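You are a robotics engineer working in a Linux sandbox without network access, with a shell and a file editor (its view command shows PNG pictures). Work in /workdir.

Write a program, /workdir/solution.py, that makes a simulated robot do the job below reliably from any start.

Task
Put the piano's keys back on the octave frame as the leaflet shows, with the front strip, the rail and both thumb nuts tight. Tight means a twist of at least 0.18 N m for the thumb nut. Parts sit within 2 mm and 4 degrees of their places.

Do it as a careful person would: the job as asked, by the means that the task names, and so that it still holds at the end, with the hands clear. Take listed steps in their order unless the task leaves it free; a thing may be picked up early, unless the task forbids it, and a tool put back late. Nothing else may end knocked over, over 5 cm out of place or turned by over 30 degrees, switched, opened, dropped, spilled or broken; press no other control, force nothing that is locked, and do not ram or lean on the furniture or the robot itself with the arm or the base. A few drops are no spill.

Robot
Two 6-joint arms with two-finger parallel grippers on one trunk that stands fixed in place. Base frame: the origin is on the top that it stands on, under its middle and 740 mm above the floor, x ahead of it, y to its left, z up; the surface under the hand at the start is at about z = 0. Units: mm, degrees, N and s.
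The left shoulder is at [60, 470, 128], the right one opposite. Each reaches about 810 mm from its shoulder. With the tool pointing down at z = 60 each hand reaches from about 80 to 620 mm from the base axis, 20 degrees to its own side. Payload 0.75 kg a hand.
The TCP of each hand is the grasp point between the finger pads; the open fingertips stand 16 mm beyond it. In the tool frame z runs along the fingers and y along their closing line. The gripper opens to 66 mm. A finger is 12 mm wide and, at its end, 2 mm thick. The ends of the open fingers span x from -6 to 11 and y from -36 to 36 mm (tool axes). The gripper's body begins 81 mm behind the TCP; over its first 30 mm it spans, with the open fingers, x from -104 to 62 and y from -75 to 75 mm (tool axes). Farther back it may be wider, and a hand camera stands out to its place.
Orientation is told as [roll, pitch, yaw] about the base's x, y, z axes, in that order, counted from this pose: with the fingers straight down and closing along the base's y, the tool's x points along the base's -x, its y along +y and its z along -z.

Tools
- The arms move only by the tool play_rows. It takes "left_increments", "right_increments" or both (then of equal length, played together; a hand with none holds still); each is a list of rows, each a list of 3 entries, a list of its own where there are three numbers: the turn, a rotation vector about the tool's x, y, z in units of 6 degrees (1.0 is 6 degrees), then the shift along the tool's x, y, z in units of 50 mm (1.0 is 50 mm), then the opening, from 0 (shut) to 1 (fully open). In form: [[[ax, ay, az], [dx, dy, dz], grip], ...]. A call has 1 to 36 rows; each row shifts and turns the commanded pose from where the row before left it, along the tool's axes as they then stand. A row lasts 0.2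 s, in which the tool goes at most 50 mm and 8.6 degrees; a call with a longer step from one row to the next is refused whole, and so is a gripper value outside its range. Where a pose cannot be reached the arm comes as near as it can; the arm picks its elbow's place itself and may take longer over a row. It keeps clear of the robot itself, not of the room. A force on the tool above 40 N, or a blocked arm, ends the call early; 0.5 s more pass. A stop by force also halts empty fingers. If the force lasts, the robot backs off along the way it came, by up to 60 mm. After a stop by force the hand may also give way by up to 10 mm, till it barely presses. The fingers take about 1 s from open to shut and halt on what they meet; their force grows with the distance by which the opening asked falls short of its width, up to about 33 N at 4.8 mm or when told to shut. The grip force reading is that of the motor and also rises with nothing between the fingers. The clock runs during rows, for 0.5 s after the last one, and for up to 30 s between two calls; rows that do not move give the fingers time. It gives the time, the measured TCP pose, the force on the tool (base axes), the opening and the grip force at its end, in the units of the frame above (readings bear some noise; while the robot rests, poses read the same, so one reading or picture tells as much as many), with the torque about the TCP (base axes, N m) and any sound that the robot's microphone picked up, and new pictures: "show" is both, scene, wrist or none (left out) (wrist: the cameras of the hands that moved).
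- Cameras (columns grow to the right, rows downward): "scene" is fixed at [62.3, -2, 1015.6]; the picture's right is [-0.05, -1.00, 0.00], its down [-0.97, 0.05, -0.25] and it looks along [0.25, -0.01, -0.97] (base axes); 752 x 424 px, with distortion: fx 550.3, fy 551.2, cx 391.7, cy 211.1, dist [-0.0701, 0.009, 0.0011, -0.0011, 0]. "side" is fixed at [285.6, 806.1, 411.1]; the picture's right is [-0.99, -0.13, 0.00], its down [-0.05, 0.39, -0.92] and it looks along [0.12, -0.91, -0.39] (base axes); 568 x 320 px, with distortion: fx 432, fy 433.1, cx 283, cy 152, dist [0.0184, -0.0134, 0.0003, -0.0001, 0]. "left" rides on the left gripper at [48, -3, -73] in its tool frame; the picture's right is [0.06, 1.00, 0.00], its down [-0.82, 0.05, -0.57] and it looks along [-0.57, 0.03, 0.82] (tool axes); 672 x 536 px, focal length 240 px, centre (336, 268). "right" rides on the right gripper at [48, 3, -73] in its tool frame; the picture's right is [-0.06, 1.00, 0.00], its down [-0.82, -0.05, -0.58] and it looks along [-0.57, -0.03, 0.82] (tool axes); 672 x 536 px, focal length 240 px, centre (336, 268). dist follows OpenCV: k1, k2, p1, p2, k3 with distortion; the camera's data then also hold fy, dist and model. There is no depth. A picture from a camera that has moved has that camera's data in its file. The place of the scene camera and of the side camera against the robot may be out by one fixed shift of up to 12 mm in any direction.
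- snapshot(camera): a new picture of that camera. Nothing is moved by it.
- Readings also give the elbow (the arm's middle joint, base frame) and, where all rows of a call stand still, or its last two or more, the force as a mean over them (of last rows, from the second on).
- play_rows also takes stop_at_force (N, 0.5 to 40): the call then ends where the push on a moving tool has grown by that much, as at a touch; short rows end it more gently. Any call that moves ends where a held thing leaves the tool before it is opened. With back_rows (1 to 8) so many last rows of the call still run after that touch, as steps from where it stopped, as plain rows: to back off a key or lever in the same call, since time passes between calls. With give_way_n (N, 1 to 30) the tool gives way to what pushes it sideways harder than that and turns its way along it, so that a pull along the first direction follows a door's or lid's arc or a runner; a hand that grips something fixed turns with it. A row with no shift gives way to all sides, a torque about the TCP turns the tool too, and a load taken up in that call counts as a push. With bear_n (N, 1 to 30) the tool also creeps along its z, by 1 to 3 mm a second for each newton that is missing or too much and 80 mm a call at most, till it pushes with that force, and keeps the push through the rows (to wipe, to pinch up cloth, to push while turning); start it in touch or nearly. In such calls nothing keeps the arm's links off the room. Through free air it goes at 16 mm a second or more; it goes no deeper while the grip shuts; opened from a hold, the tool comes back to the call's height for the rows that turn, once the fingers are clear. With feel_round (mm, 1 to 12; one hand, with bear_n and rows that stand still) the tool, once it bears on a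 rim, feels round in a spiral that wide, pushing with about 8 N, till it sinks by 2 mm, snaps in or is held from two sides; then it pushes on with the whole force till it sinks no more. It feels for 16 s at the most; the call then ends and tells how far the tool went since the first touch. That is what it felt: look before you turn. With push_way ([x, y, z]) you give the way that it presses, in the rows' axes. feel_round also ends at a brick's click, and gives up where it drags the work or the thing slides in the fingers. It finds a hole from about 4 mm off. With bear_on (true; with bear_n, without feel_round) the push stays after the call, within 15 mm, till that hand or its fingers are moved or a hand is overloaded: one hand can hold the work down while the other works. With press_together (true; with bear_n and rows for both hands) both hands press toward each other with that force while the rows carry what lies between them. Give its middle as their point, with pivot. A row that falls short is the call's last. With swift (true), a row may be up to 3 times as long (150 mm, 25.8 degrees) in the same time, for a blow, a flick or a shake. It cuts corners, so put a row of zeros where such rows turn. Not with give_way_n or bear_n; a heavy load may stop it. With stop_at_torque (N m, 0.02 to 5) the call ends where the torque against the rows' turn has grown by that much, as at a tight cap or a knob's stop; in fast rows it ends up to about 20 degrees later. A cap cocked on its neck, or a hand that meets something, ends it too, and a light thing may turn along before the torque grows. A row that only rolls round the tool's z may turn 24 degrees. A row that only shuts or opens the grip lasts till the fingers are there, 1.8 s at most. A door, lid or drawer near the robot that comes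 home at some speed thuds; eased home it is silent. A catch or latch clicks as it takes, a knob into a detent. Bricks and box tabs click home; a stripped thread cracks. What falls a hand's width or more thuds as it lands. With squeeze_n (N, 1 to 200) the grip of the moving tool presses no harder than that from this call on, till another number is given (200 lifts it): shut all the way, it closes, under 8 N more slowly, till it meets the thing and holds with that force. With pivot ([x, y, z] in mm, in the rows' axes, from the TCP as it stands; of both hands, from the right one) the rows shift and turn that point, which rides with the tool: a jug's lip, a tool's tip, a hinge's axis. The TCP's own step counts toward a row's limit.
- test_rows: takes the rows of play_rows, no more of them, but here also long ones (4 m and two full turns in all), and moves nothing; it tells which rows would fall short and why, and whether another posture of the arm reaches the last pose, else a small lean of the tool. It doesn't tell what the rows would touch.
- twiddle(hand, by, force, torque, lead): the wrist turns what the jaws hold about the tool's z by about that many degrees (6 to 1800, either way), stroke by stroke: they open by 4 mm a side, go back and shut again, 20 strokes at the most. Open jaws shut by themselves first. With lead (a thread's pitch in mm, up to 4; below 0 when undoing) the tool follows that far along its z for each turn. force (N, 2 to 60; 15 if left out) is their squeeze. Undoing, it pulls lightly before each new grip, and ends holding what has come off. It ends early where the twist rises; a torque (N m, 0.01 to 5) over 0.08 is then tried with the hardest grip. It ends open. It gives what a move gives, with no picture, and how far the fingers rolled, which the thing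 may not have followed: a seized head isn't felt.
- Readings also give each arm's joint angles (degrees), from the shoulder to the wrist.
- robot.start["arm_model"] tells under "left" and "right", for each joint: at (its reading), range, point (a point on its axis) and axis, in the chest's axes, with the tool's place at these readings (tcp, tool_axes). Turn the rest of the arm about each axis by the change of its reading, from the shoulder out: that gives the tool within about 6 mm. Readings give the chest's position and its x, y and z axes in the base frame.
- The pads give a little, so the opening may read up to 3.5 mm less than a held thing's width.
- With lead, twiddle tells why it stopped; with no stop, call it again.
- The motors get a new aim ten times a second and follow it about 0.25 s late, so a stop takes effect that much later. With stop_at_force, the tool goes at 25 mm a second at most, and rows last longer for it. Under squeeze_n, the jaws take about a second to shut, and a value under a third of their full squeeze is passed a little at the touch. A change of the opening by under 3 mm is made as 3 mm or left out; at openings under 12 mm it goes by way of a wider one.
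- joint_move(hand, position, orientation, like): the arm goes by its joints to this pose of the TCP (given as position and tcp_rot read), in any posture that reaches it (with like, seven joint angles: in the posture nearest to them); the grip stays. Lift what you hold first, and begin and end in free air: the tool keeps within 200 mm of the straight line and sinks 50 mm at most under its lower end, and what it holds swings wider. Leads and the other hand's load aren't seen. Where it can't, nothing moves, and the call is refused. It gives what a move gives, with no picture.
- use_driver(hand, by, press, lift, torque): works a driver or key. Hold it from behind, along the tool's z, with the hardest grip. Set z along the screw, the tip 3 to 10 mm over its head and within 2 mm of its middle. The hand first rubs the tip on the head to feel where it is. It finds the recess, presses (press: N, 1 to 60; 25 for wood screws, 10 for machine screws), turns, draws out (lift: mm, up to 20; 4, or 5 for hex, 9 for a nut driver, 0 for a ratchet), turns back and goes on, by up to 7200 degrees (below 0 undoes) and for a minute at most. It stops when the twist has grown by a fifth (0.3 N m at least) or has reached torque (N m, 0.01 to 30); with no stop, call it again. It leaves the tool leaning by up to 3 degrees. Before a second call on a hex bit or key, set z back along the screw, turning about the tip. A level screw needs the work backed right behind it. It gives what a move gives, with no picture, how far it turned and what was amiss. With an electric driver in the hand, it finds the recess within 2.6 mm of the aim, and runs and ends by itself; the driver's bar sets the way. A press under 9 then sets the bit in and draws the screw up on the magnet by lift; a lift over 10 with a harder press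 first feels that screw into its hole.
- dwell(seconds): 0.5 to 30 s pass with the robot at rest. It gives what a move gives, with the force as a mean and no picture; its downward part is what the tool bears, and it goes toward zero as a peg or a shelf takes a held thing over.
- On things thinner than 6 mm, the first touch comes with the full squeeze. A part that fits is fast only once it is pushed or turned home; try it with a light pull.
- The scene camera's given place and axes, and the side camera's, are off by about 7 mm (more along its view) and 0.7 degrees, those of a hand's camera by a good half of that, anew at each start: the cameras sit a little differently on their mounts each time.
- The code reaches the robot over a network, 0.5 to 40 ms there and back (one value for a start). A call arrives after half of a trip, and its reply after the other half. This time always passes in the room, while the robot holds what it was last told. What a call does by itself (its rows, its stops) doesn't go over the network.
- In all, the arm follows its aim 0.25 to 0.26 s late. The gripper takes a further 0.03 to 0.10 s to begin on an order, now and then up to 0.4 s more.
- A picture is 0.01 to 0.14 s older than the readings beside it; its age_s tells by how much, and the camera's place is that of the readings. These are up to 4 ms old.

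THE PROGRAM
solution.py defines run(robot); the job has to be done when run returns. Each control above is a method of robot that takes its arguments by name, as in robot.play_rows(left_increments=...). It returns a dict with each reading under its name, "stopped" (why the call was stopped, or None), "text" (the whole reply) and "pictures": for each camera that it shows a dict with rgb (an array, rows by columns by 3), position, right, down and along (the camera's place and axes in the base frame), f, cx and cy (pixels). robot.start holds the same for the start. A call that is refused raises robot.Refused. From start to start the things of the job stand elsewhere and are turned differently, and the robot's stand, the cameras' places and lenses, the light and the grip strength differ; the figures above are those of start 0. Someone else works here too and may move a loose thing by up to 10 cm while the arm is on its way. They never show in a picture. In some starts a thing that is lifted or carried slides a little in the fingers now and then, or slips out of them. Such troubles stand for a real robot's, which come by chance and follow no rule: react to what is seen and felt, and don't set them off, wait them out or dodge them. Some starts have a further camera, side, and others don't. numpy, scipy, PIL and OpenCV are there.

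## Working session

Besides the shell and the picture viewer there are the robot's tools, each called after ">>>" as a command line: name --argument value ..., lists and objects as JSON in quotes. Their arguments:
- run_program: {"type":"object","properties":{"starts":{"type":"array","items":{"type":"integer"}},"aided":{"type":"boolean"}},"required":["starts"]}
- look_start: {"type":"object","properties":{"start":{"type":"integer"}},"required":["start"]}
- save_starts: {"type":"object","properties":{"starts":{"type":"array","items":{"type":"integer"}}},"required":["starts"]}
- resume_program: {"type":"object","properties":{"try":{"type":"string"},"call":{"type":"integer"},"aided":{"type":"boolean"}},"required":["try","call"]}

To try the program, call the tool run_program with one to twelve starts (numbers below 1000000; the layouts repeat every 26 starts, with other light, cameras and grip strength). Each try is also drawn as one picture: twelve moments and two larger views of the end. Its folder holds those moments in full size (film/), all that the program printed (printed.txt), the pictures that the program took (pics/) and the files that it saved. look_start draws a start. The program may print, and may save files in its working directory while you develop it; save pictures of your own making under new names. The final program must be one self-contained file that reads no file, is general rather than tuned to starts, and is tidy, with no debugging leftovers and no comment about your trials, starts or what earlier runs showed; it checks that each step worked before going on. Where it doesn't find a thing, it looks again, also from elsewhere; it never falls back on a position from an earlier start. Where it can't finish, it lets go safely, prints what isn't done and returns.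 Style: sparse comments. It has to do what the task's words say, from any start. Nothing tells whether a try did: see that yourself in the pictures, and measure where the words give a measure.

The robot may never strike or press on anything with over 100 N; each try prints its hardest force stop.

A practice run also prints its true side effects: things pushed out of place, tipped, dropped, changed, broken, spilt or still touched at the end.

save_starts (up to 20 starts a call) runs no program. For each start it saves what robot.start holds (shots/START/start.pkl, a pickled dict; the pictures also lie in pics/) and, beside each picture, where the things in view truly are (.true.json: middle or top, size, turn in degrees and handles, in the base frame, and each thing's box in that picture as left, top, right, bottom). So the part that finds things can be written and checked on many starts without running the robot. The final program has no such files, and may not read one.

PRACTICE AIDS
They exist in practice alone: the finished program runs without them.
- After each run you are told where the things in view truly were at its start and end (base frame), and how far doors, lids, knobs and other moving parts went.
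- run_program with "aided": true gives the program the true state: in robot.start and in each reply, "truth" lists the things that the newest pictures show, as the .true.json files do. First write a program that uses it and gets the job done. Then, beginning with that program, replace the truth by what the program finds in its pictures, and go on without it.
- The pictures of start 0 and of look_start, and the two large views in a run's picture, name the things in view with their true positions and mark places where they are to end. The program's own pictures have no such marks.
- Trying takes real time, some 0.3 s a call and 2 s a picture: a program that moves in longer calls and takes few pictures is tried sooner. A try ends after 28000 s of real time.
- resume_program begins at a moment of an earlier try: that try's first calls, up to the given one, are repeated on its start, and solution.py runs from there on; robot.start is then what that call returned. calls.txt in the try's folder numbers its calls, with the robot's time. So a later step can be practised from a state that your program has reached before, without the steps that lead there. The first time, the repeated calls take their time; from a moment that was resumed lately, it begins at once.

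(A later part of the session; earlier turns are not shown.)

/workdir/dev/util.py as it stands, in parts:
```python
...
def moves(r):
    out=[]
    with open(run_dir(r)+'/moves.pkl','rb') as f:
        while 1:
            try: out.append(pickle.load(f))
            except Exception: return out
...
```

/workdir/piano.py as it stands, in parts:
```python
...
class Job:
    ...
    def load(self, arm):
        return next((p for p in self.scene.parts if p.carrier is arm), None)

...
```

>>> run_program --starts '[520,521,522,523,524,525,526,527,528,529,530,531]'

```text
start 520: the program ran to its end; ended at 1043 s after 699 calls; force stops 0; side effects: none; picture: runs/033_start520/film.png
truly, at the start (base frame, mm): octave frame middle [302.0, -34.0, 48.0], turned -89.0 degrees; red-dot key middle [312.0, 281.0, 22.0], turned -89.0 degrees; black piano key middle [327.0, -292.0, 28.0], turned -89.0 degrees; orange-dot key middle [324.0, -194.0, 22.0], turned -89.0 degrees; black piano key middle [328.0, -334.0, 28.0], turned -89.0 degrees; yellow-dot key middle [315.0, 181.0, 22.0], turned -89.0 degrees; green-dot key middle [325.0, -244.0, 22.0], turned -89.0 degrees; black piano key middle [329.0, -376.0, 28.0], turned -89.0 degrees; blue-dot key middle [311.0, 331.0, 22.0], turned -89.0 degrees; black piano key middle [446.0, -275.0, 28.0], turned 1.0 degrees; purple-dot key middle [316.0, 131.0, 22.0], turned -89.0 degrees; black piano key middle [488.0, -274.0, 28.0], turned 1.0 degrees; pink-dot key middle [314.0, 231.0, 22.0], turned -89.0 degrees; front strip middle [464.0, 234.0, 25.0], turned -89.0 degrees; key rail middle [470.0, -30.0, 19.0], turned -89.0 degrees; thumb nut middle [188.0, 263.0, 21.0], turned -89.0 degrees
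truly, at the end (base frame, mm): octave frame middle [301.0, -35.0, 48.0], turned -89.0 degrees; red-dot key middle [308.0, 36.0, 46.0], turned -89.0 degrees; black piano key middle [334.0, 27.0, 52.0], turned -89.0 degrees; orange-dot key middle [309.0, 12.0, 46.0], turned -89.0 degrees; black piano key middle [336.0, -70.0, 52.0], turned -89.0 degrees; yellow-dot key middle [309.0, -11.0, 46.0], turned -89.0 degrees; green-dot key middle [309.0, -35.0, 46.0], turned -89.0 degrees; black piano key middle [336.0, -97.0, 52.0], turned -89.0 degrees; blue-dot key middle [309.0, -59.0, 46.0], turned -89.0 degrees; black piano key middle [335.0, -2.0, 52.0], turned -89.0 degrees; purple-dot key middle [310.0, -82.0, 46.0], turned -89.0 degrees; black piano key middle [335.0, -43.0, 52.0], turned -89.0 degrees; pink-dot key middle [310.0, -105.0, 46.0], turned -89.0 degrees; front strip middle [198.0, -37.0, 39.0], turned -89.0 degrees; key rail middle [367.0, -34.0, 64.0], turned -89.0 degrees; thumb nut middle [369.0, -138.0, 80.0], turned 72.0 degrees
ssssss|C pLc|D pLc|E pLc|F pLc|G pdpLc|A pdpLc|B pdpLc|black pLLc|black pLc|black pLLc|black pLc|black pLc|strip pLc|rail pLc|nut pLTc|nut pdpLTc calls 699 t 1043 real 2425

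start 521: the program ran to its end; ended at 1242 s after 778 calls; force stops 0; side effects: none; picture: runs/033_start521/film.png
truly, at the start (base frame, mm): octave frame middle [302.0, -30.0, 48.0], turned -93.0 degrees; red-dot key middle [338.0, 284.0, 22.0], turned -93.0 degrees; black piano key middle [307.0, -288.0, 28.0], turned -93.0 degrees; orange-dot key middle [311.0, -190.0, 22.0], turned -93.0 degrees; black piano key middle [304.0, -330.0, 28.0], turned -93.0 degrees; yellow-dot key middle [332.0, 184.0, 22.0], turned -93.0 degrees; green-dot key middle [309.0, -240.0, 22.0], turned -93.0 degrees; black piano key middle [302.0, -372.0, 28.0], turned -93.0 degrees; blue-dot key middle [341.0, 334.0, 22.0], turned -93.0 degrees; black piano key middle [426.0, -281.0, 28.0], turned -3.0 degrees; purple-dot key middle [330.0, 134.0, 22.0], turned -93.0 degrees; black piano key middle [468.0, -283.0, 28.0], turned -3.0 degrees; pink-dot key middle [335.0, 234.0, 22.0], turned -93.0 degrees; front strip middle [485.0, 226.0, 25.0], turned -93.0 degrees; key rail middle [470.0, -39.0, 19.0], turned -93.0 degrees; thumb nut middle [212.0, 276.0, 21.0], turned -93.0 degrees
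truly, at the end (base frame, mm): octave frame middle [305.0, -27.0, 48.0], turned -93.0 degrees; red-dot key middle [316.0, 43.0, 46.0], turned -93.0 degrees; black piano key middle [340.0, 4.0, 52.0], turned -94.0 degrees; orange-dot key middle [315.0, 20.0, 46.0], turned -93.0 degrees; black piano key middle [336.0, -64.0, 52.0], turned -93.0 degrees; yellow-dot key middle [314.0, -4.0, 46.0], turned -93.0 degrees; green-dot key middle [313.0, -28.0, 46.0], turned -93.0 degrees; black piano key middle [335.0, -90.0, 52.0], turned -93.0 degrees; blue-dot key middle [311.0, -51.0, 46.0], turned -93.0 degrees; black piano key middle [342.0, 32.0, 52.0], turned -93.0 degrees; purple-dot key middle [310.0, -74.0, 46.0], turned -93.0 degrees; black piano key middle [338.0, -38.0, 52.0], turned -93.0 degrees; pink-dot key middle [308.0, -98.0, 46.0], turned -93.0 degrees; front strip middle [202.0, -21.0, 39.0], turned -93.0 degrees; key rail middle [370.0, -31.0, 64.0], turned -93.0 degrees; thumb nut middle [364.0, -135.0, 80.0], turned 45.0 degrees
ssssss|C pLc|D pLc|E pLc|F pLc|G pdpLc|A pdpLc|B pdpLc|black pL<281:the right arm ht hand): the held t>sEsssspLc|black spLc|black pL<378:the right arm ht hand): the held t>spLc|black pLc|black pLc|strip pLc|rail pL<529:the right arm ht hand): the held t>spLc|nut p<568:it is not where it was>pLTc|nut pdpLTc calls 778 t 1242 real 2871

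start 522: the program ran to its end; ended at 1885 s after 1289 calls; force stops 0; side effects: none; picture: runs/033_start522/film.png
truly, at the start (base frame, mm): octave frame middle [303.0, -20.0, 48.0], turned -91.0 degrees; red-dot key middle [327.0, 294.0, 22.0], turned -91.0 degrees; black piano key middle [318.0, -278.0, 28.0], turned -91.0 degrees; orange-dot key middle [318.0, -180.0, 22.0], turned -91.0 degrees; black piano key middle [317.0, -320.0, 28.0], turned -91.0 degrees; yellow-dot key middle [326.0, 194.0, 22.0], turned -91.0 degrees; green-dot key middle [317.0, -230.0, 22.0], turned -91.0 degrees; black piano key middle [316.0, -362.0, 28.0], turned -91.0 degrees; blue-dot key middle [328.0, 344.0, 22.0], turned -91.0 degrees; black piano key middle [437.0, -267.0, 28.0], turned -1.0 degrees; purple-dot key middle [325.0, 144.0, 22.0], turned -91.0 degrees; black piano key middle [479.0, -268.0, 28.0], turned -1.0 degrees; pink-dot key middle [326.0, 244.0, 22.0], turned -91.0 degrees; front strip middle [476.0, 242.0, 25.0], turned -91.0 degrees; key rail middle [471.0, -23.0, 19.0], turned -91.0 degrees; thumb nut middle [202.0, 282.0, 21.0], turned -91.0 degrees
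truly, at the end (base frame, mm): octave frame middle [337.0, 11.0, 48.0], turned -103.0 degrees; red-dot key middle [361.0, 77.0, 46.0], turned -103.0 degrees; black piano key middle [384.0, 62.0, 52.0], turned -103.0 degrees; orange-dot key middle [356.0, 54.0, 46.0], turned -104.0 degrees; black piano key middle [362.0, -32.0, 52.0], turned -104.0 degrees; yellow-dot key middle [350.0, 31.0, 46.0], turned -103.0 degrees; green-dot key middle [345.0, 8.0, 46.0], turned -103.0 degrees; black piano key middle [355.0, -58.0, 52.0], turned -104.0 degrees; blue-dot key middle [339.0, -14.0, 46.0], turned -104.0 degrees; black piano key middle [378.0, 34.0, 52.0], turned -103.0 degrees; purple-dot key middle [334.0, -37.0, 46.0], turned -104.0 degrees; black piano key middle [368.0, -6.0, 52.0], turned -104.0 degrees; pink-dot key middle [328.0, -60.0, 46.0], turned -104.0 degrees; front strip middle [237.0, 34.0, 39.0], turned -103.0 degrees; key rail middle [401.0, -4.0, 64.0], turned -103.0 degrees; thumb nut middle [249.0, 276.0, 21.0], turned -18.0 degrees
ssssss|C pLc|D pLc|E pLc|F pLc|G pLc|A pdpLc|B pdpLc|black pdpLc|black pLc|black pLc|black pLc|black pLLc|strip pLc|rail pLc|nut pLTpL<592:the frame is not where it was>dspLLLLLLdspLLLLLLdspLLLLLLdspLLLLLLdspLLLLLLdspLLLLLLdspLLLLLLdspLLLLLLdspLLLLLLdspLLLLLL<1280:it does not go down>d calls 1289 t 1885 real 4961

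start 523: the program ran to its end; ended at 986 s after 655 calls; force stops 0; side effects: none; picture: runs/033_start523/film.png
truly, at the start (base frame, mm): octave frame middle [311.0, 25.0, 48.0], turned -91.0 degrees; red-dot key middle [334.0, 339.0, 22.0], turned -91.0 degrees; black piano key middle [326.0, -233.0, 28.0], turned -91.0 degrees; orange-dot key middle [326.0, -135.0, 22.0], turned -91.0 degrees; black piano key middle [325.0, -275.0, 28.0], turned -91.0 degrees; yellow-dot key middle [332.0, 239.0, 22.0], turned -91.0 degrees; green-dot key middle [325.0, -185.0, 22.0], turned -91.0 degrees; black piano key middle [324.0, -317.0, 28.0], turned -91.0 degrees; blue-dot key middle [335.0, 389.0, 22.0], turned -91.0 degrees; black piano key middle [445.0, -221.0, 28.0], turned -1.0 degrees; purple-dot key middle [332.0, 189.0, 22.0], turned -91.0 degrees; black piano key middle [487.0, -222.0, 28.0], turned -1.0 degrees; pink-dot key middle [333.0, 289.0, 22.0], turned -91.0 degrees; front strip middle [483.0, 287.0, 25.0], turned -91.0 degrees; key rail middle [479.0, 22.0, 19.0], turned -91.0 degrees; thumb nut middle [198.0, 339.0, 21.0], turned -131.0 degrees
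truly, at the end (base frame, mm): octave frame middle [307.0, 26.0, 48.0], turned -91.0 degrees; red-dot key middle [316.0, 96.0, 46.0], turned -91.0 degrees; black piano key middle [341.0, 86.0, 52.0], turned -91.0 degrees; orange-dot key middle [316.0, 72.0, 46.0], turned -91.0 degrees; black piano key middle [341.0, -10.0, 52.0], turned -91.0 degrees; yellow-dot key middle [315.0, 49.0, 46.0], turned -91.0 degrees; green-dot key middle [316.0, 25.0, 46.0], turned -91.0 degrees; black piano key middle [341.0, -37.0, 52.0], turned -90.0 degrees; blue-dot key middle [315.0, 2.0, 46.0], turned -91.0 degrees; black piano key middle [341.0, 58.0, 52.0], turned -91.0 degrees; purple-dot key middle [314.0, -21.0, 46.0], turned -91.0 degrees; black piano key middle [341.0, 17.0, 52.0], turned -90.0 degrees; pink-dot key middle [314.0, -45.0, 46.0], turned -90.0 degrees; front strip middle [204.0, 27.0, 39.0], turned -91.0 degrees; key rail middle [374.0, 25.0, 64.0], turned -91.0 degrees; thumb nut middle [372.0, -79.0, 80.0], turned -55.0 degrees
ssssss|C pLc|D pdpLc|E pLc|F pLc|G pLc|A pLc|B pdpLc|black pdpLc|black pdpLc|black pLc|black pLc|black pLc|strip pLc|rail pLc|nut pLTc|nut pdpLTc calls 655 t 986 real 2203

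start 524: the program ran to its end; ended at 1006 s after 702 calls; force stops 0; side effects: none; picture: runs/033_start524/film.png
truly, at the start (base frame, mm): octave frame middle [289.0, 2.0, 48.0], turned -93.0 degrees; red-dot key middle [326.0, 315.0, 22.0], turned -93.0 degrees; black piano key middle [293.0, -257.0, 28.0], turned -93.0 degrees; orange-dot key middle [298.0, -159.0, 22.0], turned -93.0 degrees; black piano key middle [290.0, -299.0, 28.0], turned -93.0 degrees; yellow-dot key middle [320.0, 215.0, 22.0], turned -93.0 degrees; green-dot key middle [295.0, -209.0, 22.0], turned -93.0 degrees; black piano key middle [288.0, -341.0, 28.0], turned -93.0 degrees; blue-dot key middle [329.0, 365.0, 22.0], turned -93.0 degrees; black piano key middle [413.0, -250.0, 28.0], turned -3.0 degrees; purple-dot key middle [321.0, 150.0, 22.0], turned -96.0 degrees; black piano key middle [455.0, -253.0, 28.0], turned -3.0 degrees; pink-dot key middle [323.0, 265.0, 22.0], turned -93.0 degrees; front strip middle [473.0, 256.0, 25.0], turned -93.0 degrees; key rail middle [457.0, -8.0, 19.0], turned -93.0 degrees; thumb nut middle [200.0, 307.0, 21.0], turned -93.0 degrees
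truly, at the end (base frame, mm): octave frame middle [289.0, 2.0, 48.0], turned -93.0 degrees; red-dot key middle [302.0, 71.0, 46.0], turned -93.0 degrees; black piano key middle [327.0, 60.0, 52.0], turned -94.0 degrees; orange-dot key middle [301.0, 48.0, 46.0], turned -93.0 degrees; black piano key middle [321.0, -36.0, 52.0], turned -93.0 degrees; yellow-dot key middle [299.0, 25.0, 46.0], turned -93.0 degrees; green-dot key middle [297.0, 1.0, 46.0], turned -93.0 degrees; black piano key middle [319.0, -63.0, 52.0], turned -93.0 degrees; blue-dot key middle [296.0, -23.0, 46.0], turned -93.0 degrees; black piano key middle [325.0, 32.0, 52.0], turned -93.0 degrees; purple-dot key middle [295.0, -46.0, 46.0], turned -93.0 degrees; black piano key middle [323.0, -9.0, 52.0], turned -93.0 degrees; pink-dot key middle [294.0, -69.0, 46.0], turned -93.0 degrees; front strip middle [187.0, 8.0, 39.0], turned -93.0 degrees; key rail middle [355.0, -2.0, 64.0], turned -93.0 degrees; thumb nut middle [349.0, -106.0, 80.0], turned 59.0 degrees
ssssss|C pLc|D pLc|E pLc|F pLc|G pLc|A pLc|B pdpLc|black pdpLc|black pLc|black pLLLc|black pLc|black pLc|strip pLc|rail pLc|nut pLTc|nut pdpLTc calls 702 t 1006 real 2441

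start 525: the program ran to its end; ended at 1020 s after 695 calls; force stops 0; side effects: none; picture: runs/033_start525/film.png
truly, at the start (base frame, mm): octave frame middle [299.0, -1.0, 48.0], turned -94.0 degrees; red-dot key middle [339.0, 312.0, 22.0], turned -94.0 degrees; black piano key middle [301.0, -260.0, 28.0], turned -94.0 degrees; orange-dot key middle [307.0, -162.0, 22.0], turned -94.0 degrees; black piano key middle [298.0, -302.0, 28.0], turned -94.0 degrees; yellow-dot key middle [332.0, 212.0, 22.0], turned -94.0 degrees; green-dot key middle [303.0, -212.0, 22.0], turned -94.0 degrees; black piano key middle [295.0, -344.0, 28.0], turned -94.0 degrees; blue-dot key middle [342.0, 362.0, 22.0], turned -94.0 degrees; black piano key middle [421.0, -254.0, 28.0], turned -4.0 degrees; purple-dot key middle [329.0, 162.0, 22.0], turned -94.0 degrees; black piano key middle [463.0, -257.0, 28.0], turned -4.0 degrees; pink-dot key middle [335.0, 262.0, 22.0], turned -94.0 degrees; front strip middle [485.0, 252.0, 25.0], turned -94.0 degrees; key rail middle [467.0, -13.0, 19.0], turned -94.0 degrees; thumb nut middle [213.0, 305.0, 21.0], turned -94.0 degrees
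truly, at the end (base frame, mm): octave frame middle [298.0, -1.0, 48.0], turned -94.0 degrees; red-dot key middle [311.0, 68.0, 46.0], turned -94.0 degrees; black piano key middle [336.0, 57.0, 52.0], turned -94.0 degrees; orange-dot key middle [309.0, 45.0, 46.0], turned -94.0 degrees; black piano key middle [329.0, -39.0, 52.0], turned -94.0 degrees; yellow-dot key middle [308.0, 22.0, 46.0], turned -94.0 degrees; green-dot key middle [306.0, -2.0, 46.0], turned -94.0 degrees; black piano key middle [327.0, -66.0, 52.0], turned -94.0 degrees; blue-dot key middle [305.0, -26.0, 46.0], turned -94.0 degrees; black piano key middle [334.0, 29.0, 52.0], turned -94.0 degrees; purple-dot key middle [302.0, -48.0, 46.0], turned -94.0 degrees; black piano key middle [331.0, -12.0, 52.0], turned -94.0 degrees; pink-dot key middle [301.0, -72.0, 46.0], turned -94.0 degrees; front strip middle [195.0, 6.0, 39.0], turned -94.0 degrees; key rail middle [364.0, -6.0, 64.0], turned -94.0 degrees; thumb nut middle [356.0, -110.0, 80.0], turned 41.0 degrees
ssssss|C p<21:it is not where it was>pLc|D pLc|E pLc|F pLc|G pLc|A pLc|B pdpLc|black pdpLc|black pLc|black pLc|black pLc|black pLc|strip pL<419:the left arm s hand): the held thi>spLc|rail pL<470:the right arm ht hand): the held t>spL<481:the right arm ht hand): the held t>spLc|nut pLTc|nut pdpLTc calls 695 t 1020 real 2311

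start 526: the program ran to its end; ended at 1023 s after 672 calls; force stops 0; side effects: none; picture: runs/033_start526/film.png
truly, at the start (base frame, mm): octave frame middle [289.0, -13.0, 48.0], turned -95.0 degrees; red-dot key middle [334.0, 299.0, 22.0], turned -95.0 degrees; black piano key middle [287.0, -272.0, 28.0], turned -95.0 degrees; orange-dot key middle [294.0, -174.0, 22.0], turned -95.0 degrees; black piano key middle [283.0, -314.0, 28.0], turned -95.0 degrees; yellow-dot key middle [325.0, 200.0, 22.0], turned -95.0 degrees; green-dot key middle [290.0, -224.0, 22.0], turned -95.0 degrees; black piano key middle [280.0, -356.0, 28.0], turned -95.0 degrees; blue-dot key middle [338.0, 349.0, 22.0], turned -95.0 degrees; black piano key middle [407.0, -268.0, 28.0], turned -5.0 degrees; purple-dot key middle [321.0, 150.0, 22.0], turned -95.0 degrees; black piano key middle [449.0, -271.0, 28.0], turned -5.0 degrees; pink-dot key middle [329.0, 249.0, 22.0], turned -95.0 degrees; front strip middle [479.0, 237.0, 25.0], turned -95.0 degrees; key rail middle [457.0, -27.0, 19.0], turned -95.0 degrees; thumb nut middle [208.0, 295.0, 21.0], turned -95.0 degrees
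truly, at the end (base frame, mm): octave frame middle [288.0, -13.0, 48.0], turned -95.0 degrees; red-dot key middle [303.0, 57.0, 46.0], turned -95.0 degrees; black piano key middle [327.0, 44.0, 52.0], turned -95.0 degrees; orange-dot key middle [301.0, 33.0, 46.0], turned -95.0 degrees; black piano key middle [319.0, -51.0, 52.0], turned -95.0 degrees; yellow-dot key middle [298.0, 10.0, 46.0], turned -95.0 degrees; green-dot key middle [296.0, -14.0, 46.0], turned -95.0 degrees; black piano key middle [316.0, -78.0, 52.0], turned -95.0 degrees; blue-dot key middle [295.0, -37.0, 46.0], turned -95.0 degrees; black piano key middle [325.0, 16.0, 52.0], turned -95.0 degrees; purple-dot key middle [292.0, -61.0, 46.0], turned -95.0 degrees; black piano key middle [321.0, -25.0, 52.0], turned -95.0 degrees; pink-dot key middle [290.0, -84.0, 46.0], turned -95.0 degrees; front strip middle [185.0, -4.0, 39.0], turned -95.0 degrees; key rail middle [353.0, -19.0, 64.0], turned -95.0 degrees; thumb nut middle [345.0, -123.0, 80.0], turned 27.0 degrees
ssssss|C pLc|D pLc|E pLc|F pLc|G pLc|A pdpL<197:the right arm ht hand): the held t>spLc|B pdpLc|black pdpLc|black pLc|black pLc|black pLc|black pLc|strip pL<440:the left arm s hand): the held thi>spLc|rail pLc|nut pLTc|nut pdpLTc calls 672 t 1023 real 2254

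start 527: the program ran to its end; ended at 1041 s after 710 calls; force stops 0; side effects: none; picture: runs/033_start527/film.png
truly, at the start (base frame, mm): octave frame middle [290.0, 23.0, 48.0], turned -93.0 degrees; red-dot key middle [327.0, 336.0, 22.0], turned -93.0 degrees; black piano key middle [293.0, -236.0, 28.0], turned -93.0 degrees; orange-dot key middle [298.0, -138.0, 22.0], turned -93.0 degrees; black piano key middle [291.0, -278.0, 28.0], turned -93.0 degrees; yellow-dot key middle [321.0, 236.0, 22.0], turned -93.0 degrees; green-dot key middle [295.0, -188.0, 22.0], turned -93.0 degrees; black piano key middle [288.0, -320.0, 28.0], turned -93.0 degrees; blue-dot key middle [330.0, 386.0, 22.0], turned -93.0 degrees; black piano key middle [413.0, -229.0, 28.0], turned -3.0 degrees; purple-dot key middle [318.0, 186.0, 22.0], turned -93.0 degrees; black piano key middle [455.0, -231.0, 28.0], turned -3.0 degrees; pink-dot key middle [324.0, 286.0, 22.0], turned -93.0 degrees; front strip middle [474.0, 277.0, 25.0], turned -93.0 degrees; key rail middle [458.0, 13.0, 19.0], turned -93.0 degrees; thumb nut middle [201.0, 329.0, 21.0], turned -93.0 degrees
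truly, at the end (base frame, mm): octave frame middle [289.0, 23.0, 48.0], turned -93.0 degrees; red-dot key middle [302.0, 93.0, 46.0], turned -93.0 degrees; black piano key middle [327.0, 82.0, 52.0], turned -93.0 degrees; orange-dot key middle [301.0, 69.0, 46.0], turned -94.0 degrees; black piano key middle [322.0, -14.0, 52.0], turned -93.0 degrees; yellow-dot key middle [299.0, 46.0, 46.0], turned -93.0 degrees; green-dot key middle [297.0, 22.0, 46.0], turned -93.0 degrees; black piano key middle [319.0, -41.0, 52.0], turned -93.0 degrees; blue-dot key middle [296.0, -1.0, 46.0], turned -93.0 degrees; black piano key middle [325.0, 54.0, 52.0], turned -94.0 degrees; purple-dot key middle [295.0, -25.0, 46.0], turned -93.0 degrees; black piano key middle [323.0, 13.0, 52.0], turned -93.0 degrees; pink-dot key middle [294.0, -48.0, 46.0], turned -93.0 degrees; front strip middle [187.0, 29.0, 39.0], turned -93.0 degrees; key rail middle [355.0, 19.0, 64.0], turned -93.0 degrees; thumb nut middle [349.0, -85.0, 80.0], turned 59.0 degrees
ssssss|C pLc|D pdpLc|E pLc|F pLc|G pLc|A pLc|B pLc|black pdpLc|black pdpLc|black pLc|black pLLLc|black pLc|strip pLc|rail pLc|nut pLTc|nut pdpLTc calls 710 t 1041 real 2502

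start 528: the program ran to its end; ended at 998 s after 663 calls; force stops 0; side effects: none; picture: runs/033_start528/film.png
truly, at the start (base frame, mm): octave frame middle [300.0, -32.0, 48.0], turned -92.0 degrees; red-dot key middle [342.0, 278.0, 22.0], turned -87.0 degrees; black piano key middle [310.0, -291.0, 28.0], turned -92.0 degrees; orange-dot key middle [312.0, -193.0, 22.0], turned -92.0 degrees; black piano key middle [308.0, -333.0, 28.0], turned -92.0 degrees; yellow-dot key middle [326.0, 182.0, 22.0], turned -92.0 degrees; green-dot key middle [311.0, -243.0, 22.0], turned -92.0 degrees; black piano key middle [307.0, -375.0, 28.0], turned -92.0 degrees; blue-dot key middle [331.0, 332.0, 22.0], turned -92.0 degrees; black piano key middle [429.0, -281.0, 28.0], turned -2.0 degrees; purple-dot key middle [324.0, 132.0, 22.0], turned -92.0 degrees; black piano key middle [471.0, -282.0, 28.0], turned -2.0 degrees; pink-dot key middle [328.0, 232.0, 22.0], turned -92.0 degrees; front strip middle [478.0, 227.0, 25.0], turned -92.0 degrees; key rail middle [468.0, -38.0, 19.0], turned -92.0 degrees; thumb nut middle [204.0, 272.0, 21.0], turned -92.0 degrees
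truly, at the end (base frame, mm): octave frame middle [300.0, -32.0, 48.0], turned -92.0 degrees; red-dot key middle [311.0, 38.0, 46.0], turned -92.0 degrees; black piano key middle [335.0, 28.0, 52.0], turned -92.0 degrees; orange-dot key middle [310.0, 15.0, 46.0], turned -92.0 degrees; black piano key middle [332.0, -69.0, 52.0], turned -92.0 degrees; yellow-dot key middle [308.0, -8.0, 46.0], turned -92.0 degrees; green-dot key middle [308.0, -32.0, 46.0], turned -92.0 degrees; black piano key middle [331.0, -96.0, 52.0], turned -92.0 degrees; blue-dot key middle [307.0, -56.0, 46.0], turned -92.0 degrees; black piano key middle [335.0, -1.0, 52.0], turned -92.0 degrees; purple-dot key middle [306.0, -79.0, 46.0], turned -92.0 degrees; black piano key middle [333.0, -42.0, 52.0], turned -92.0 degrees; pink-dot key middle [306.0, -103.0, 46.0], turned -92.0 degrees; front strip middle [197.0, -29.0, 39.0], turned -92.0 degrees; key rail middle [365.0, -35.0, 64.0], turned -92.0 degrees; thumb nut middle [362.0, -138.0, 80.0], turned 64.0 degrees
ssssss|C pLc|D pLc|E pLc|F pLc|G pdpLc|A pdpLc|B pdpLc|black pLc|black pLc|black p<321:it is not where it was>pLc|black pLc|black pLc|strip pLc|rail pLc|nut pLTc|nut pdp<562:it is not where it was>pLTc calls 663 t 998 real 2235

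start 529: the program ran to its end; ended at 1026 s after 681 calls; force stops 0; side effects: none; picture: runs/033_start529/film.png
truly, at the start (base frame, mm): octave frame middle [301.0, -18.0, 48.0], turned -93.0 degrees; red-dot key middle [332.0, 296.0, 22.0], turned -93.0 degrees; black piano key middle [308.0, -277.0, 28.0], turned -92.0 degrees; orange-dot key middle [312.0, -179.0, 22.0], turned -93.0 degrees; black piano key middle [306.0, -319.0, 28.0], turned -92.0 degrees; yellow-dot key middle [328.0, 196.0, 22.0], turned -93.0 degrees; green-dot key middle [309.0, -229.0, 22.0], turned -93.0 degrees; black piano key middle [305.0, -361.0, 28.0], turned -92.0 degrees; blue-dot key middle [334.0, 346.0, 22.0], turned -93.0 degrees; black piano key middle [428.0, -268.0, 28.0], turned -2.0 degrees; purple-dot key middle [326.0, 146.0, 22.0], turned -93.0 degrees; black piano key middle [470.0, -270.0, 28.0], turned -2.0 degrees; pink-dot key middle [330.0, 246.0, 22.0], turned -93.0 degrees; front strip middle [480.0, 239.0, 25.0], turned -93.0 degrees; key rail middle [468.0, -26.0, 19.0], turned -93.0 degrees; thumb nut middle [207.0, 286.0, 21.0], turned -93.0 degrees
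truly, at the end (base frame, mm): octave frame middle [300.0, -18.0, 48.0], turned -92.0 degrees; red-dot key middle [311.0, 52.0, 46.0], turned -92.0 degrees; black piano key middle [337.0, 41.0, 52.0], turned -93.0 degrees; orange-dot key middle [311.0, 29.0, 46.0], turned -93.0 degrees; black piano key middle [333.0, -55.0, 52.0], turned -93.0 degrees; yellow-dot key middle [309.0, 5.0, 46.0], turned -92.0 degrees; green-dot key middle [308.0, -18.0, 46.0], turned -92.0 degrees; black piano key middle [331.0, -81.0, 52.0], turned -92.0 degrees; blue-dot key middle [307.0, -42.0, 46.0], turned -92.0 degrees; black piano key middle [336.0, 13.0, 52.0], turned -92.0 degrees; purple-dot key middle [307.0, -65.0, 46.0], turned -92.0 degrees; black piano key middle [334.0, -28.0, 52.0], turned -92.0 degrees; pink-dot key middle [305.0, -88.0, 46.0], turned -92.0 degrees; front strip middle [197.0, -14.0, 39.0], turned -92.0 degrees; key rail middle [366.0, -21.0, 64.0], turned -93.0 degrees; thumb nut middle [362.0, -125.0, 80.0], turned 45.0 degrees
ssssss|C pLc|D pLc|E pLc|F pLc|G pLc|A pdpLc|B pdpLc|black pd<255:the right arm ht hand): the held t>spdpLc|black pLc|black pLc|black pLc|black pLc|strip pLc|rail pLc|nut pLTc|nut pd<572:the left arm s hand): the held thi>sEKspdpLTc calls 681 t 1026 real 2305

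start 530: the program ran to its end; ended at 1206 s after 753 calls; force stops 0; side effects: none; picture: runs/033_start530/film.png
truly, at the start (base frame, mm): octave frame middle [294.0, 91.0, 48.0], turned -93.0 degrees; red-dot key middle [331.0, 404.0, 22.0], turned -93.0 degrees; black piano key middle [297.0, -168.0, 28.0], turned -93.0 degrees; orange-dot key middle [302.0, -70.0, 22.0], turned -93.0 degrees; black piano key middle [294.0, -210.0, 28.0], turned -93.0 degrees; yellow-dot key middle [324.0, 305.0, 22.0], turned -93.0 degrees; green-dot key middle [299.0, -120.0, 22.0], turned -93.0 degrees; black piano key middle [292.0, -252.0, 28.0], turned -93.0 degrees; blue-dot key middle [334.0, 454.0, 22.0], turned -93.0 degrees; black piano key middle [417.0, -161.0, 28.0], turned -3.0 degrees; purple-dot key middle [321.0, 255.0, 22.0], turned -93.0 degrees; black piano key middle [459.0, -163.0, 28.0], turned -3.0 degrees; pink-dot key middle [327.0, 354.0, 22.0], turned -93.0 degrees; front strip middle [477.0, 345.0, 25.0], turned -93.0 degrees; key rail middle [461.0, 81.0, 19.0], turned -93.0 degrees; thumb nut middle [205.0, 397.0, 21.0], turned -93.0 degrees
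truly, at the end (base frame, mm): octave frame middle [291.0, 93.0, 48.0], turned -92.0 degrees; red-dot key middle [303.0, 163.0, 46.0], turned -92.0 degrees; black piano key middle [327.0, 153.0, 52.0], turned -92.0 degrees; orange-dot key middle [302.0, 140.0, 46.0], turned -92.0 degrees; black piano key middle [325.0, 84.0, 52.0], turned -93.0 degrees; yellow-dot key middle [300.0, 117.0, 46.0], turned -92.0 degrees; green-dot key middle [299.0, 93.0, 46.0], turned -93.0 degrees; black piano key middle [324.0, 57.0, 52.0], turned -92.0 degrees; blue-dot key middle [298.0, 69.0, 46.0], turned -93.0 degrees; black piano key middle [326.0, 125.0, 52.0], turned -93.0 degrees; purple-dot key middle [297.0, 46.0, 46.0], turned -92.0 degrees; black piano key middle [323.0, 30.0, 52.0], turned -93.0 degrees; pink-dot key middle [297.0, 23.0, 46.0], turned -92.0 degrees; front strip middle [188.0, 98.0, 39.0], turned -92.0 degrees; key rail middle [356.0, 90.0, 64.0], turned -92.0 degrees; thumb nut middle [353.0, -14.0, 80.0], turned 77.0 degrees
ssssss|C pLc|D pdpLc|E pLc|F pdpLc|G pLc|A pLc|B pLc|black pdpLc|black pdpLc|black pd<375:the right arm ht hand): the held t>sEUpOdspdpL<439:the left arm s hand): the held thi>spLc|black pdpLc|black pLc|strip pLc|rail pLc|nut pLTc|nut pLTc calls 753 t 1206 real 2510

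start 531: the program ran to its end; ended at 1042 s after 703 calls; force stops 0; side effects: none; picture: runs/033_start531/film.png
truly, at the start (base frame, mm): octave frame middle [288.0, -24.0, 48.0], turned -89.0 degrees; red-dot key middle [301.0, 291.0, 22.0], turned -89.0 degrees; black piano key middle [312.0, -282.0, 28.0], turned -89.0 degrees; orange-dot key middle [309.0, -184.0, 22.0], turned -89.0 degrees; black piano key middle [312.0, -324.0, 28.0], turned -89.0 degrees; yellow-dot key middle [302.0, 191.0, 22.0], turned -89.0 degrees; green-dot key middle [310.0, -234.0, 22.0], turned -89.0 degrees; black piano key middle [313.0, -366.0, 28.0], turned -89.0 degrees; blue-dot key middle [300.0, 341.0, 22.0], turned -89.0 degrees; black piano key middle [430.0, -266.0, 28.0], turned 1.0 degrees; purple-dot key middle [303.0, 141.0, 22.0], turned -89.0 degrees; black piano key middle [472.0, -265.0, 28.0], turned 1.0 degrees; pink-dot key middle [302.0, 241.0, 22.0], turned -89.0 degrees; front strip middle [452.0, 243.0, 25.0], turned -89.0 degrees; key rail middle [456.0, -22.0, 19.0], turned -89.0 degrees; thumb nut middle [176.0, 274.0, 21.0], turned -89.0 degrees
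truly, at the end (base frame, mm): octave frame middle [288.0, -24.0, 48.0], turned -89.0 degrees; red-dot key middle [295.0, 46.0, 46.0], turned -89.0 degrees; black piano key middle [320.0, 37.0, 52.0], turned -89.0 degrees; orange-dot key middle [295.0, 23.0, 46.0], turned -89.0 degrees; black piano key middle [322.0, -59.0, 52.0], turned -89.0 degrees; yellow-dot key middle [295.0, 0.0, 46.0], turned -89.0 degrees; green-dot key middle [295.0, -24.0, 46.0], turned -89.0 degrees; black piano key middle [322.0, -86.0, 52.0], turned -89.0 degrees; blue-dot key middle [297.0, -48.0, 46.0], turned -89.0 degrees; black piano key middle [321.0, 9.0, 52.0], turned -89.0 degrees; purple-dot key middle [296.0, -72.0, 46.0], turned -89.0 degrees; black piano key middle [322.0, -32.0, 52.0], turned -89.0 degrees; pink-dot key middle [297.0, -95.0, 46.0], turned -89.0 degrees; front strip middle [185.0, -26.0, 39.0], turned -89.0 degrees; key rail middle [354.0, -24.0, 64.0], turned -89.0 degrees; thumb nut middle [355.0, -127.0, 80.0], turned 77.0 degrees
ssssss|C pLc|D pLc|E pLc|F pLc|G pLc|A pdpLc|B pdpLc|black pLc|black pLc|black pLc|black pLc|black pLc|strip pLc|rail pLc|nut pL<517:the left arm st hand): the held th>sEKspLTc|nut pdpLTc calls 703 t 1042 real 2446
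```

```bash
cd /workdir && cat dev/lt.sh && grep -n "install\|TROUBLE\|PRINT" runs/033_start522/log.txt | sed -n 14,24p && dev/lt.sh 033_522 500 600 | cut -c1-230 | head -120
```

```text
#!/bin/sh
# lt.sh run_start from to [grep -v pattern]
grep -v "joints allow\|survey\|TROUBLE${4:+\\|$4}" /workdir/runs/$(echo $1 | sed 's/_/_start/')/log.txt | awk -F'[][]' -v a=$2 -v b=$3 '/^\[/ && $2>=a && $2<=b' | sed 's/ off \[[^]]*\]//; s/  */ /g; s/\[ /[/g; s/.size.: [^]]*\],//; s/| fr.*//; s/ F \[.*//; s/\.0\([], ]\)/\1/g; s/roll/r/; s/pitch/p/; s/yaw/y/' | cut -c1-150
400:[478] install rail  t=619
425:[506] install nut  t=656
484:[581] PRINT A thumb nut may not be tight.
493:[592] TROUBLE in lower the frame is not where it was
1114:[1280] TROUBLE in install it does not go down
1115:[1280] PRINT Stopped at the left thumb nut: it does not go down. Not in place: left thumb nut, right thumb nut
[500] fit r fr 0.92 rail 0.77 hand [-63.2 0.1 3.3] [0 0.4 0.8] [364.5 -77.4 94.5]
[500] rail [17.1 24.4] [0.1 -0.8 0 0] [-0.9 -0.5 -1.3] 5 
[502] fit r fr 0.91 rail 0.66 hand [-63.2 0.2 3.3] [0 0.3 0.8] [364.6 -77.4 90.7]
[502] fit r fr 0.91 rail 0.67 hand [-63.3 0.2 3.3] [0.1 0.3 0.9] [364.6 -77.4 90.7]
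[502] rail [13.4 20.8] [0.2 -1 0.1 -0.4] [-1.2 -0.5 -1.8] 5 
[505] check right rail t=656
[506] fit r fr 0.90 rail 0.77 [365.4 -77 126.6]
[506] rail check 0.77 [[0.4 -0.7 -2.8] [0.3 0.3 -0.1]] 
[506] install nut t=656
[506] pick left nut t=656
[509] fit l fr 0.51 nut 0.93 [199.1 220.4 89.4]
[511] fit l fr 0.64 nut 0.98 [201.7 216.2 59.6]
[513] fit l fr 0.00 nut 0.91 [201.6 217.4 33.8]
[514] lower left nut (0, 0) t=670
[517] fit l fr 0.84 nut 0.90 hand [0.6 -0.1 4.9] [0 1 0] [358.2 90.2 127.9]
[519] fit l fr 0.84 nut 0.92 hand [0.7 -0 4.9] [0 1.2 0] [360.7 86.5 112.9]
[519] nut [21.5] [0.5 -1 0.5 -1] [0 0 0] 5.8 
[521] fit l fr 0.82 nut 0.92 hand [0.7 -0.1 4.9] [0 1.3 0] [361.4 85.7 105.2]
[521] nut [13.7] [-0.2 -0.2 -0.2 -0.2] [-0.5 0.2 0.3] 5.8 
[523] fit l fr 0.82 nut 0.92 hand [0.7 -0 4.9] [0 1.4 0] [361.8 85.1 102]
[523] nut [10.5] [-0.5 0.3 -0.5 0.3] [-1.1 0.8 -0.5] 5.8 
[525] fit l fr 0.90 nut 0.92 hand [0.8 -0 4.9] [0 1.6 -0] [361.1 85 97.4]
[525] nut [5.9] [0.2 0.2 0.2 0.2] [-0.7 1.2 0.1] 5.8 
[526] tighten left nut t=690
[529] fit l fr 0.83 nut 0.94 [361.4 86.3 94.8]
[529] nut [4.8 -0.3] 3.84 6.29 
[531] fit l fr 0.87 nut 0.96 [365.3 84.3 94.1]
[531] nut [1.2 1.4] 3.11 6.58 
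[533] fit l fr 0.84 nut 0.94 [366.4 85 90.9]
[533] nut [-0 1.1] -0.07 6.6 
[535] r 320 {'stop_at_torque': 0.08} turned 319 gap 23.8 tq 0.1 grip 12.1
[538] fit l fr 0.90 nut 0.00 [329.7 60 86.6]
[538] nut [38.3 26.8] -4.38 6.6 
[540] fit l fr 0.00 nut 0.00 [355.9 79.5 89.6]
[540] nut [12 7.3] -1.35 6.6 
[542] fit l fr 0.00 nut 0.00 [364.7 85.3 92.3]
[542] nut [3.2 1.4] 1.3 6.6 
[544] fit l fr 0.00 nut 0.00 [368.3 86.2 93.1]
[544] nut [-0.4 0.5] 2.15 6.6 
[546] r 320 {'stop_at_torque': 0.08} turned 319 gap 0 tq 0.09 grip 20.3
[549] fit l fr 0.00 nut 0.00 [405.6 116.1 98]
[549] nut [-37.7 -29.4] 6.99 6.6 
[551] fit l fr 0.00 nut 0.00 [395.9 104.8 90.7]
[551] nut [-28 -18.1] -0.27 6.6 
[553] fit l fr 0.00 nut 0.00 [393.7 105.6 89.9]
[553] nut [-25.9 -18.9] -1.14 6.6 
[555] fit l fr 0.87 nut 0.99 [367.8 86.7 91.8]
[555] nut [10.1 0] 0.76 5.94 
[558] !! stopped in row 6 (left hand): the held thing left the tool; the commanded pose is now the measured one ['stopped in row 6 (left hand): the he
[559] r 320 {'stop_at_torque': 0.08} turned 118 pped: stopped in row 6 (left hand): the held thing lef gap 0 tq 0.07 grip 19.9
[562] fit l fr 0.94 nut 0.00 [335.4 55.8 90]
[562] nut [38.7 32.7] -0.97 5.94 
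[564] fit l fr 0.91 nut 0.00 [337.7 63.6 87.2]
[564] nut [37.9 24.6] -3.77 5.94 
[566] fit l fr 0.00 nut 0.00 [363.4 80.6 89.6]
[566] nut [12.2 7.7] -1.39 5.94 
[568] fit l fr 0.00 nut 0.00 [374.4 88.3 91.2]
[568] nut [1.2 0] 0.17 5.94 
[570] !! None ["left hand out of reach, approached as far as the arm can: row 1 (row 1: the arm can't take that pose from this posture; short by 0 mm 
[573] fit l fr 0.00 nut 0.00 [375.5 88 94.4]
[573] nut [0.3 0.3] 3.39 5.94 
[575] fit l fr 0.00 nut 0.00 [376.7 86 94]
[575] nut [-0.9 2.3] 3.04 5.94 
[577] fit l fr 0.00 nut 0.00 [377.2 85.8 94.4]
[577] nut [-1.4 2.6] 3.36 5.94 
[579] fit l fr 0.00 nut 0.00 [377.1 85.6 94.1]
[579] nut [-1.3 2.7] 3.11 5.94 
[581] PRINT A thumb nut may not be tight.
[582] !! None ["left hand out of reach, approached as far as the arm can: row 1 (row 1: the arm can't take that pose from this posture; short by 0 mm 
[582] pick left nut t=762
[584] fit l fr 0.00 nut 0.93 [229.4 301.1 79.8]
[586] fit l fr 0.00 nut 0.98 [202.5 284.7 59]
[588] fit l fr 0.00 nut 0.95 [203.6 279.8 31.3]
[589] lower left nut (0, 0) t=773
[592] fit l fr 0.00 nut 0.92 hand [0.7 -0.1 2.6] [0 0.3 0] [343.5 79.2 132.9]
[592] fit l fr 0.00 nut 0.93 hand [0.9 -0.1 2.3] [0.1 0.6 0] [343.5 79.2 132.9]
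[592] put_down left nut t=784
[595] fit l fr 0.00 nut 0.99 hand [0.8 -0.1 2.5] [0 0.5 0] [215.1 288.7 61.8]
[595] fit l fr 0.00 nut 0.99 hand [1.1 -0.1 2.2] [-0.1 1.1 0] [215.1 288.7 61.8]
[597] fit l fr 0.00 nut 0.86 hand [0.8 -0.1 2.5] [0 0.5 0] [199 288.1 38.7]
[597] fit l fr 0.00 nut 0.86 hand [1 -0.1 2.4] [-0 0.9 0] [199 288.1 38.7]
```

View /workdir/runs/033_start522/film.png

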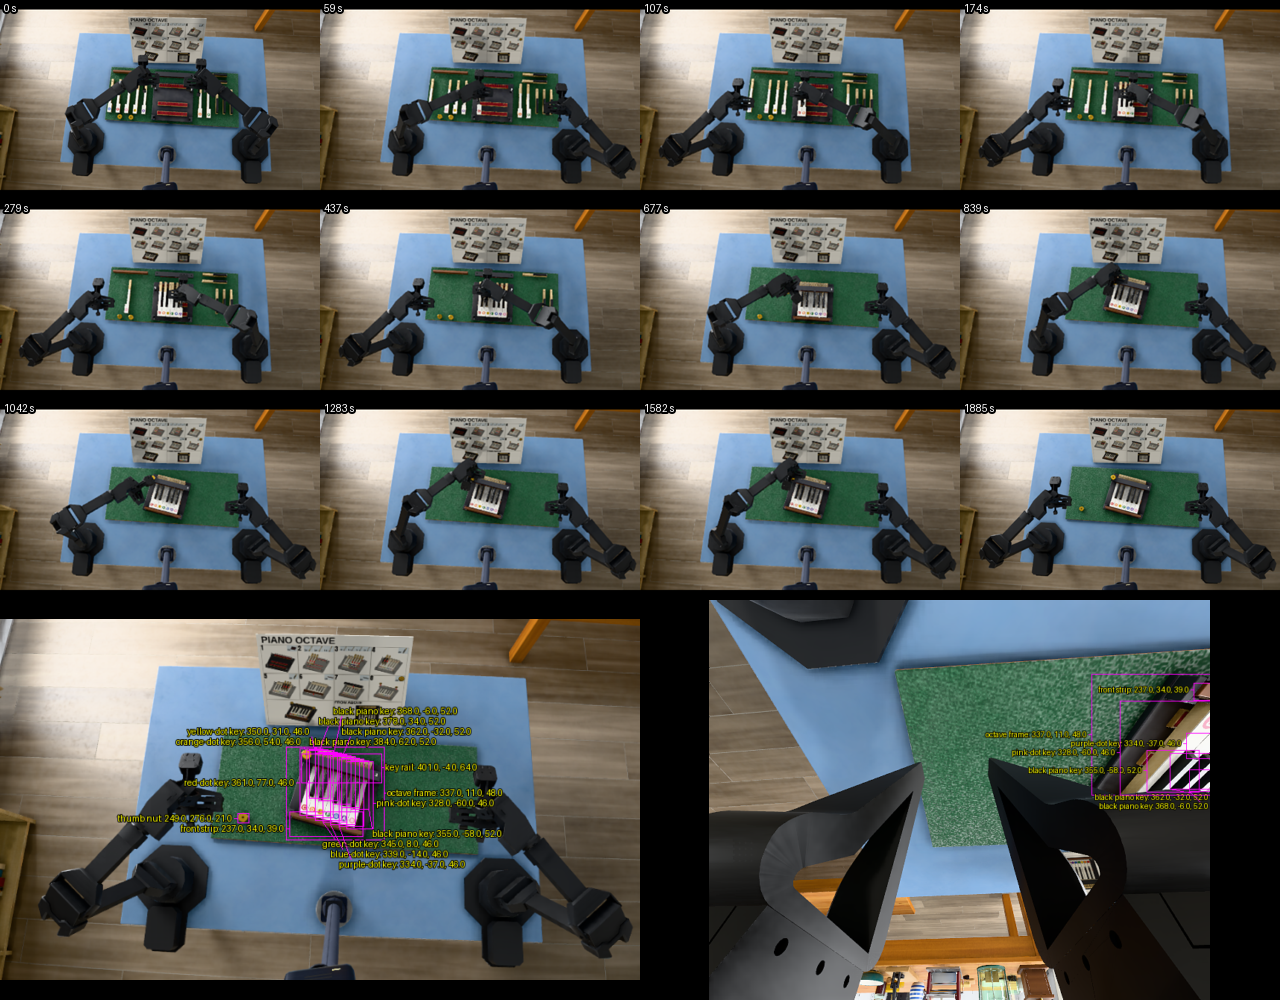

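```bash
cd /workdir && export OMP_NUM_THREADS=1 && grep -a "^\[53[3-9]\]\|^\[54[0-9]\]\|^\[55[0-9]\]" runs/033_start522/log.txt | cut -c1-260 ; python - <<'P'
import pickle,numpy as np
np.set_printoptions(precision=1,suppress=True,linewidth=200)
f=open('runs/033_start522/moves.pkl','rb')
while 1:
    try: r=pickle.load(f)
    except EOFError: break
    if 526<=r[0]<=550: print(r[0],r[1],'q0',r[2],'cmd',r[4][-1],'q',r[5],'gap',r[8],'F',r[9])
P
cat dev/mz.py | head -30; python dev/mz.py 1 0 0 672 536 2 033_522:533 033_522:538 033_522:540 033_522:544
```

```text
[533]  fit l fr 0.84 nut 0.94 [366.4  85.0  90.9] off [ 0.8 -0.2  0.6 -2.4  0.6  5.5] F [299.2 -18.1] -0.9 0.8s
[533]    nut [-0.0  1.1] -0.07 6.6 | fr 0.84 nut 0.94 fz 1.6
[535]    roll 320 {'stop_at_torque': 0.08} turned 319  gap 23.8 tq 0.1 grip 12.1
[538]  fit l fr 0.90 nut 0.00 [329.7  60.0  86.6] off [ 0.8 -0.1  0.6 -2.4  0.7  5.5] F [300.2 -17.2] -1.2 1.0s
[538]    nut [38.3 26.8] -4.38 6.6 | fr 0.90 nut 0.00 fz -0.5
[540]  fit l fr 0.00 nut 0.00 [355.9  79.5  89.6] off [ 0.8 -0.1  0.6 -2.4  0.7  5.5] F [300.2 -17.2] -1.2 1.7s
[540]    nut [12.0  7.3] -1.35 6.6 | fr 0.00 nut 0.00 fz -3.7
[542]  fit l fr 0.00 nut 0.00 [364.7  85.3  92.3] off [ 0.8 -0.1  0.6 -2.4  0.7  5.5] F [300.2 -17.2] -1.2 0.6s
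[542]    nut [3.2 1.4] 1.3 6.6 | fr 0.00 nut 0.00 fz -6.5
[544]  fit l fr 0.00 nut 0.00 [368.3  86.2  93.1] off [ 0.8 -0.1  0.6 -2.4  0.7  5.5] F [300.2 -17.2] -1.2 0.6s
[544]    nut [-0.4  0.5] 2.15 6.6 | fr 0.00 nut 0.00 fz -0.4
[546]    roll 320 {'stop_at_torque': 0.08} turned 319  gap 0.0 tq 0.09 grip 20.3
[549]  fit l fr 0.00 nut 0.00 [405.6 116.1  98.0] off [ 0.8 -0.1  0.6 -2.4  0.7  5.5] F [300.2 -17.2] -1.2 0.2s
[549]    nut [-37.7 -29.4] 6.99 6.6 | fr 0.00 nut 0.00 fz 0.8
[551]  fit l fr 0.00 nut 0.00 [395.9 104.8  90.7] off [ 0.8 -0.1  0.6 -2.4  0.7  5.5] F [300.2 -17.2] -1.2 1.2s
[551]    nut [-28.0 -18.1] -0.27 6.6 | fr 0.00 nut 0.00 fz 4.2
[553]  fit l fr 0.00 nut 0.00 [393.7 105.6  89.9] off [ 0.8 -0.1  0.6 -2.4  0.7  5.5] F [300.2 -17.2] -1.2 0.5s
[553]    nut [-25.9 -18.9] -1.14 6.6 | fr 0.00 nut 0.00 fz 2.7
[555]  fit l fr 0.87 nut 0.99 [367.8  86.7  91.8] off [ 0.8 -0.1  0.5 -2.5  0.6  6.2] F [303.2 -11.6] -5.5 0.9s
[555]    nut [10.1  0.0] 0.76 5.94 | fr 0.87 nut 0.99 fz 2.8
[558]   !! stopped in row 6 (left hand): the held thing left the tool; the commanded pose is now the measured one ['stopped in row 6 (left hand): the held thing left the tool; the commanded pose is now the measured one']
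[559]    roll 320 {'stop_at_torque': 0.08} turned 118 pped: stopped in row 6 (left hand): the held thing lef gap 0.0 tq 0.07 grip 19.9
526 left q0 [  50.9   29.1   72.7    2.7   77.6 -134.9] cmd [  50.9   29.6   73.1    2.9   77.3 -134.8] q [  50.9   29.1   72.8    2.8   77.3 -135. ] gap 26.9 F [ 2.1 -1.3  6.6]
527 left q0 [  50.9   29.1   72.8    2.8   77.3 -135. ] cmd [  50.9   29.6   73.1    2.9   77.3 -134.8] q [  50.9   29.1   72.8    2.7   77.3 -135. ] gap 43.9 F [ 0.8 -0.2  1.1]
530 left q0 [ 50.9  29.2  73.1   2.8  77.3 159.6] cmd [ 50.9  29.8  73.5   2.   75.9 160.2] q [ 50.9  29.4  73.1   2.3  76.  160.1] gap 43.9 F [0.6 0.8 2.6]
532 left q0 [ 50.9  29.4  73.1   2.2  76.2 160.2] cmd [ 50.9  29.9  73.9   1.6  75.5 160.3] q [ 50.9  29.6  73.3   2.   75.5 160.1] gap 43.9 F [-0.5  2.3  1.6]
534 left q0 [ 50.9  29.5  73.4   1.8  75.7 160.1] cmd [ 50.9  29.9  73.9   1.6  75.5 160.3] q [ 51.   29.9  73.4   1.8  75.5 160.1] gap 24.7 F [-2.7  3.3 -0.1]
536 left q0 [  51.    29.9   73.6    1.7   75.2 -158.7] cmd [  50.9   29.9   73.9    1.6   75.5 -159.7] q [  50.7   29.9   73.6    1.7   75.5 -159.1] gap 43.7 F [ 1.8 -1.7  2.1]
539 left q0 [ 55.4  29.8  73.8   3.5  75.4 159.4] cmd [ 50.9  29.7  73.4  -9.4  76.4 162.7] q [ 55.7  29.9  73.5  -6.8  76.3 162.6] gap 41.8 F [-13.3  -2.4  -3.7]
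541 left q0 [ 55.7  29.8  73.6  -6.9  76.3 162.6] cmd [ 50.9  29.6  73.2 -12.8  76.6 163.5] q [ 55.7  29.9  73.3  -9.8  76.7 163.1] gap 41.5 F [-11.1  -3.   -6.5]
543 left q0 [ 55.7  29.8  73.4 -10.   76.7 163.1] cmd [ 50.9  29.7  73.4 -13.6  76.3 163.7] q [ 55.7  29.9  73.4 -11.   76.3 164. ] gap 41.5 F [-8.8 -9.1 -0.4]
545 left q0 [ 55.7  29.8  73.4 -11.   76.5 163.9] cmd [ 50.9  29.7  73.4 -13.6  76.3 163.7] q [ 53.9  29.7  73.1 -12.4  76.3 163.9] gap 0.0 F [-4.6 -5.5  2.3]
547 left q0 [  50.8   29.4   73.3  -13.8   76.8 -155.4] cmd [  50.9   29.7   73.4  -13.6   76.3 -156.3] q [  48.8   29.    73.1  -14.8   77.5 -155.8] gap 41.3 F [-0.4 10.9  9.1]
550 left q0 [ 51.1  29.6  73.3 -13.6  76.3 159.8] cmd [ 50.9  30.   74.2  -2.   74.5 157.7] q [ 49.1  29.7  73.4  -3.8  74.5 158.8] gap 45.0 F [7.  1.9 4.2]
from util import *
# mz.py S x0 y0 x1 y1 cols run:call[r][f] ...   (f: refit with current code)
S=float(sys.argv[1]);x0,y0,x1,y1=[int(int(v)*S) for v in sys.argv[2:6]];cols=int(sys.argv[6]);ims=[];C={}
for a in sys.argv[7:]:
    if ':' in a: r,a=a.split(':')
    if r not in C: C[r]={x['call']:x for x in records(r)}
    c=int(a.rstrip('rf'))
    if c in C[r] and 'r' not in a:
        sc,v,ps=rebuild(r,C[r][c],'before' if 'f' in a else 'after')
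        if 'f' in a:
            sc.enough=.45;m=refit(sc,v,ps,C[r][c]);print(r,c,round(m.get(sc.frame,0),2),[(ps[i].kind,round(m.get(ps[i],0),2),ps[i].place[:3,3]) for i in C[r][c]['free'] if i>=0])
        im=draw(sc,v,S)
    else: im=cv2.resize(cv2.imread(picfile(r,c)),None,fx=S,fy=S,interpolation=cv2.INTER_CUBIC)
    im=(255*(im[y0:y1,x0:x1]/255)**.7).astype('u1');cv2.putText(im,f'{r}:{c}',(5,im.shape[0]-8),0,.6,(0,255,255),2);ims.append(im)
sheet(ims,cols)
```

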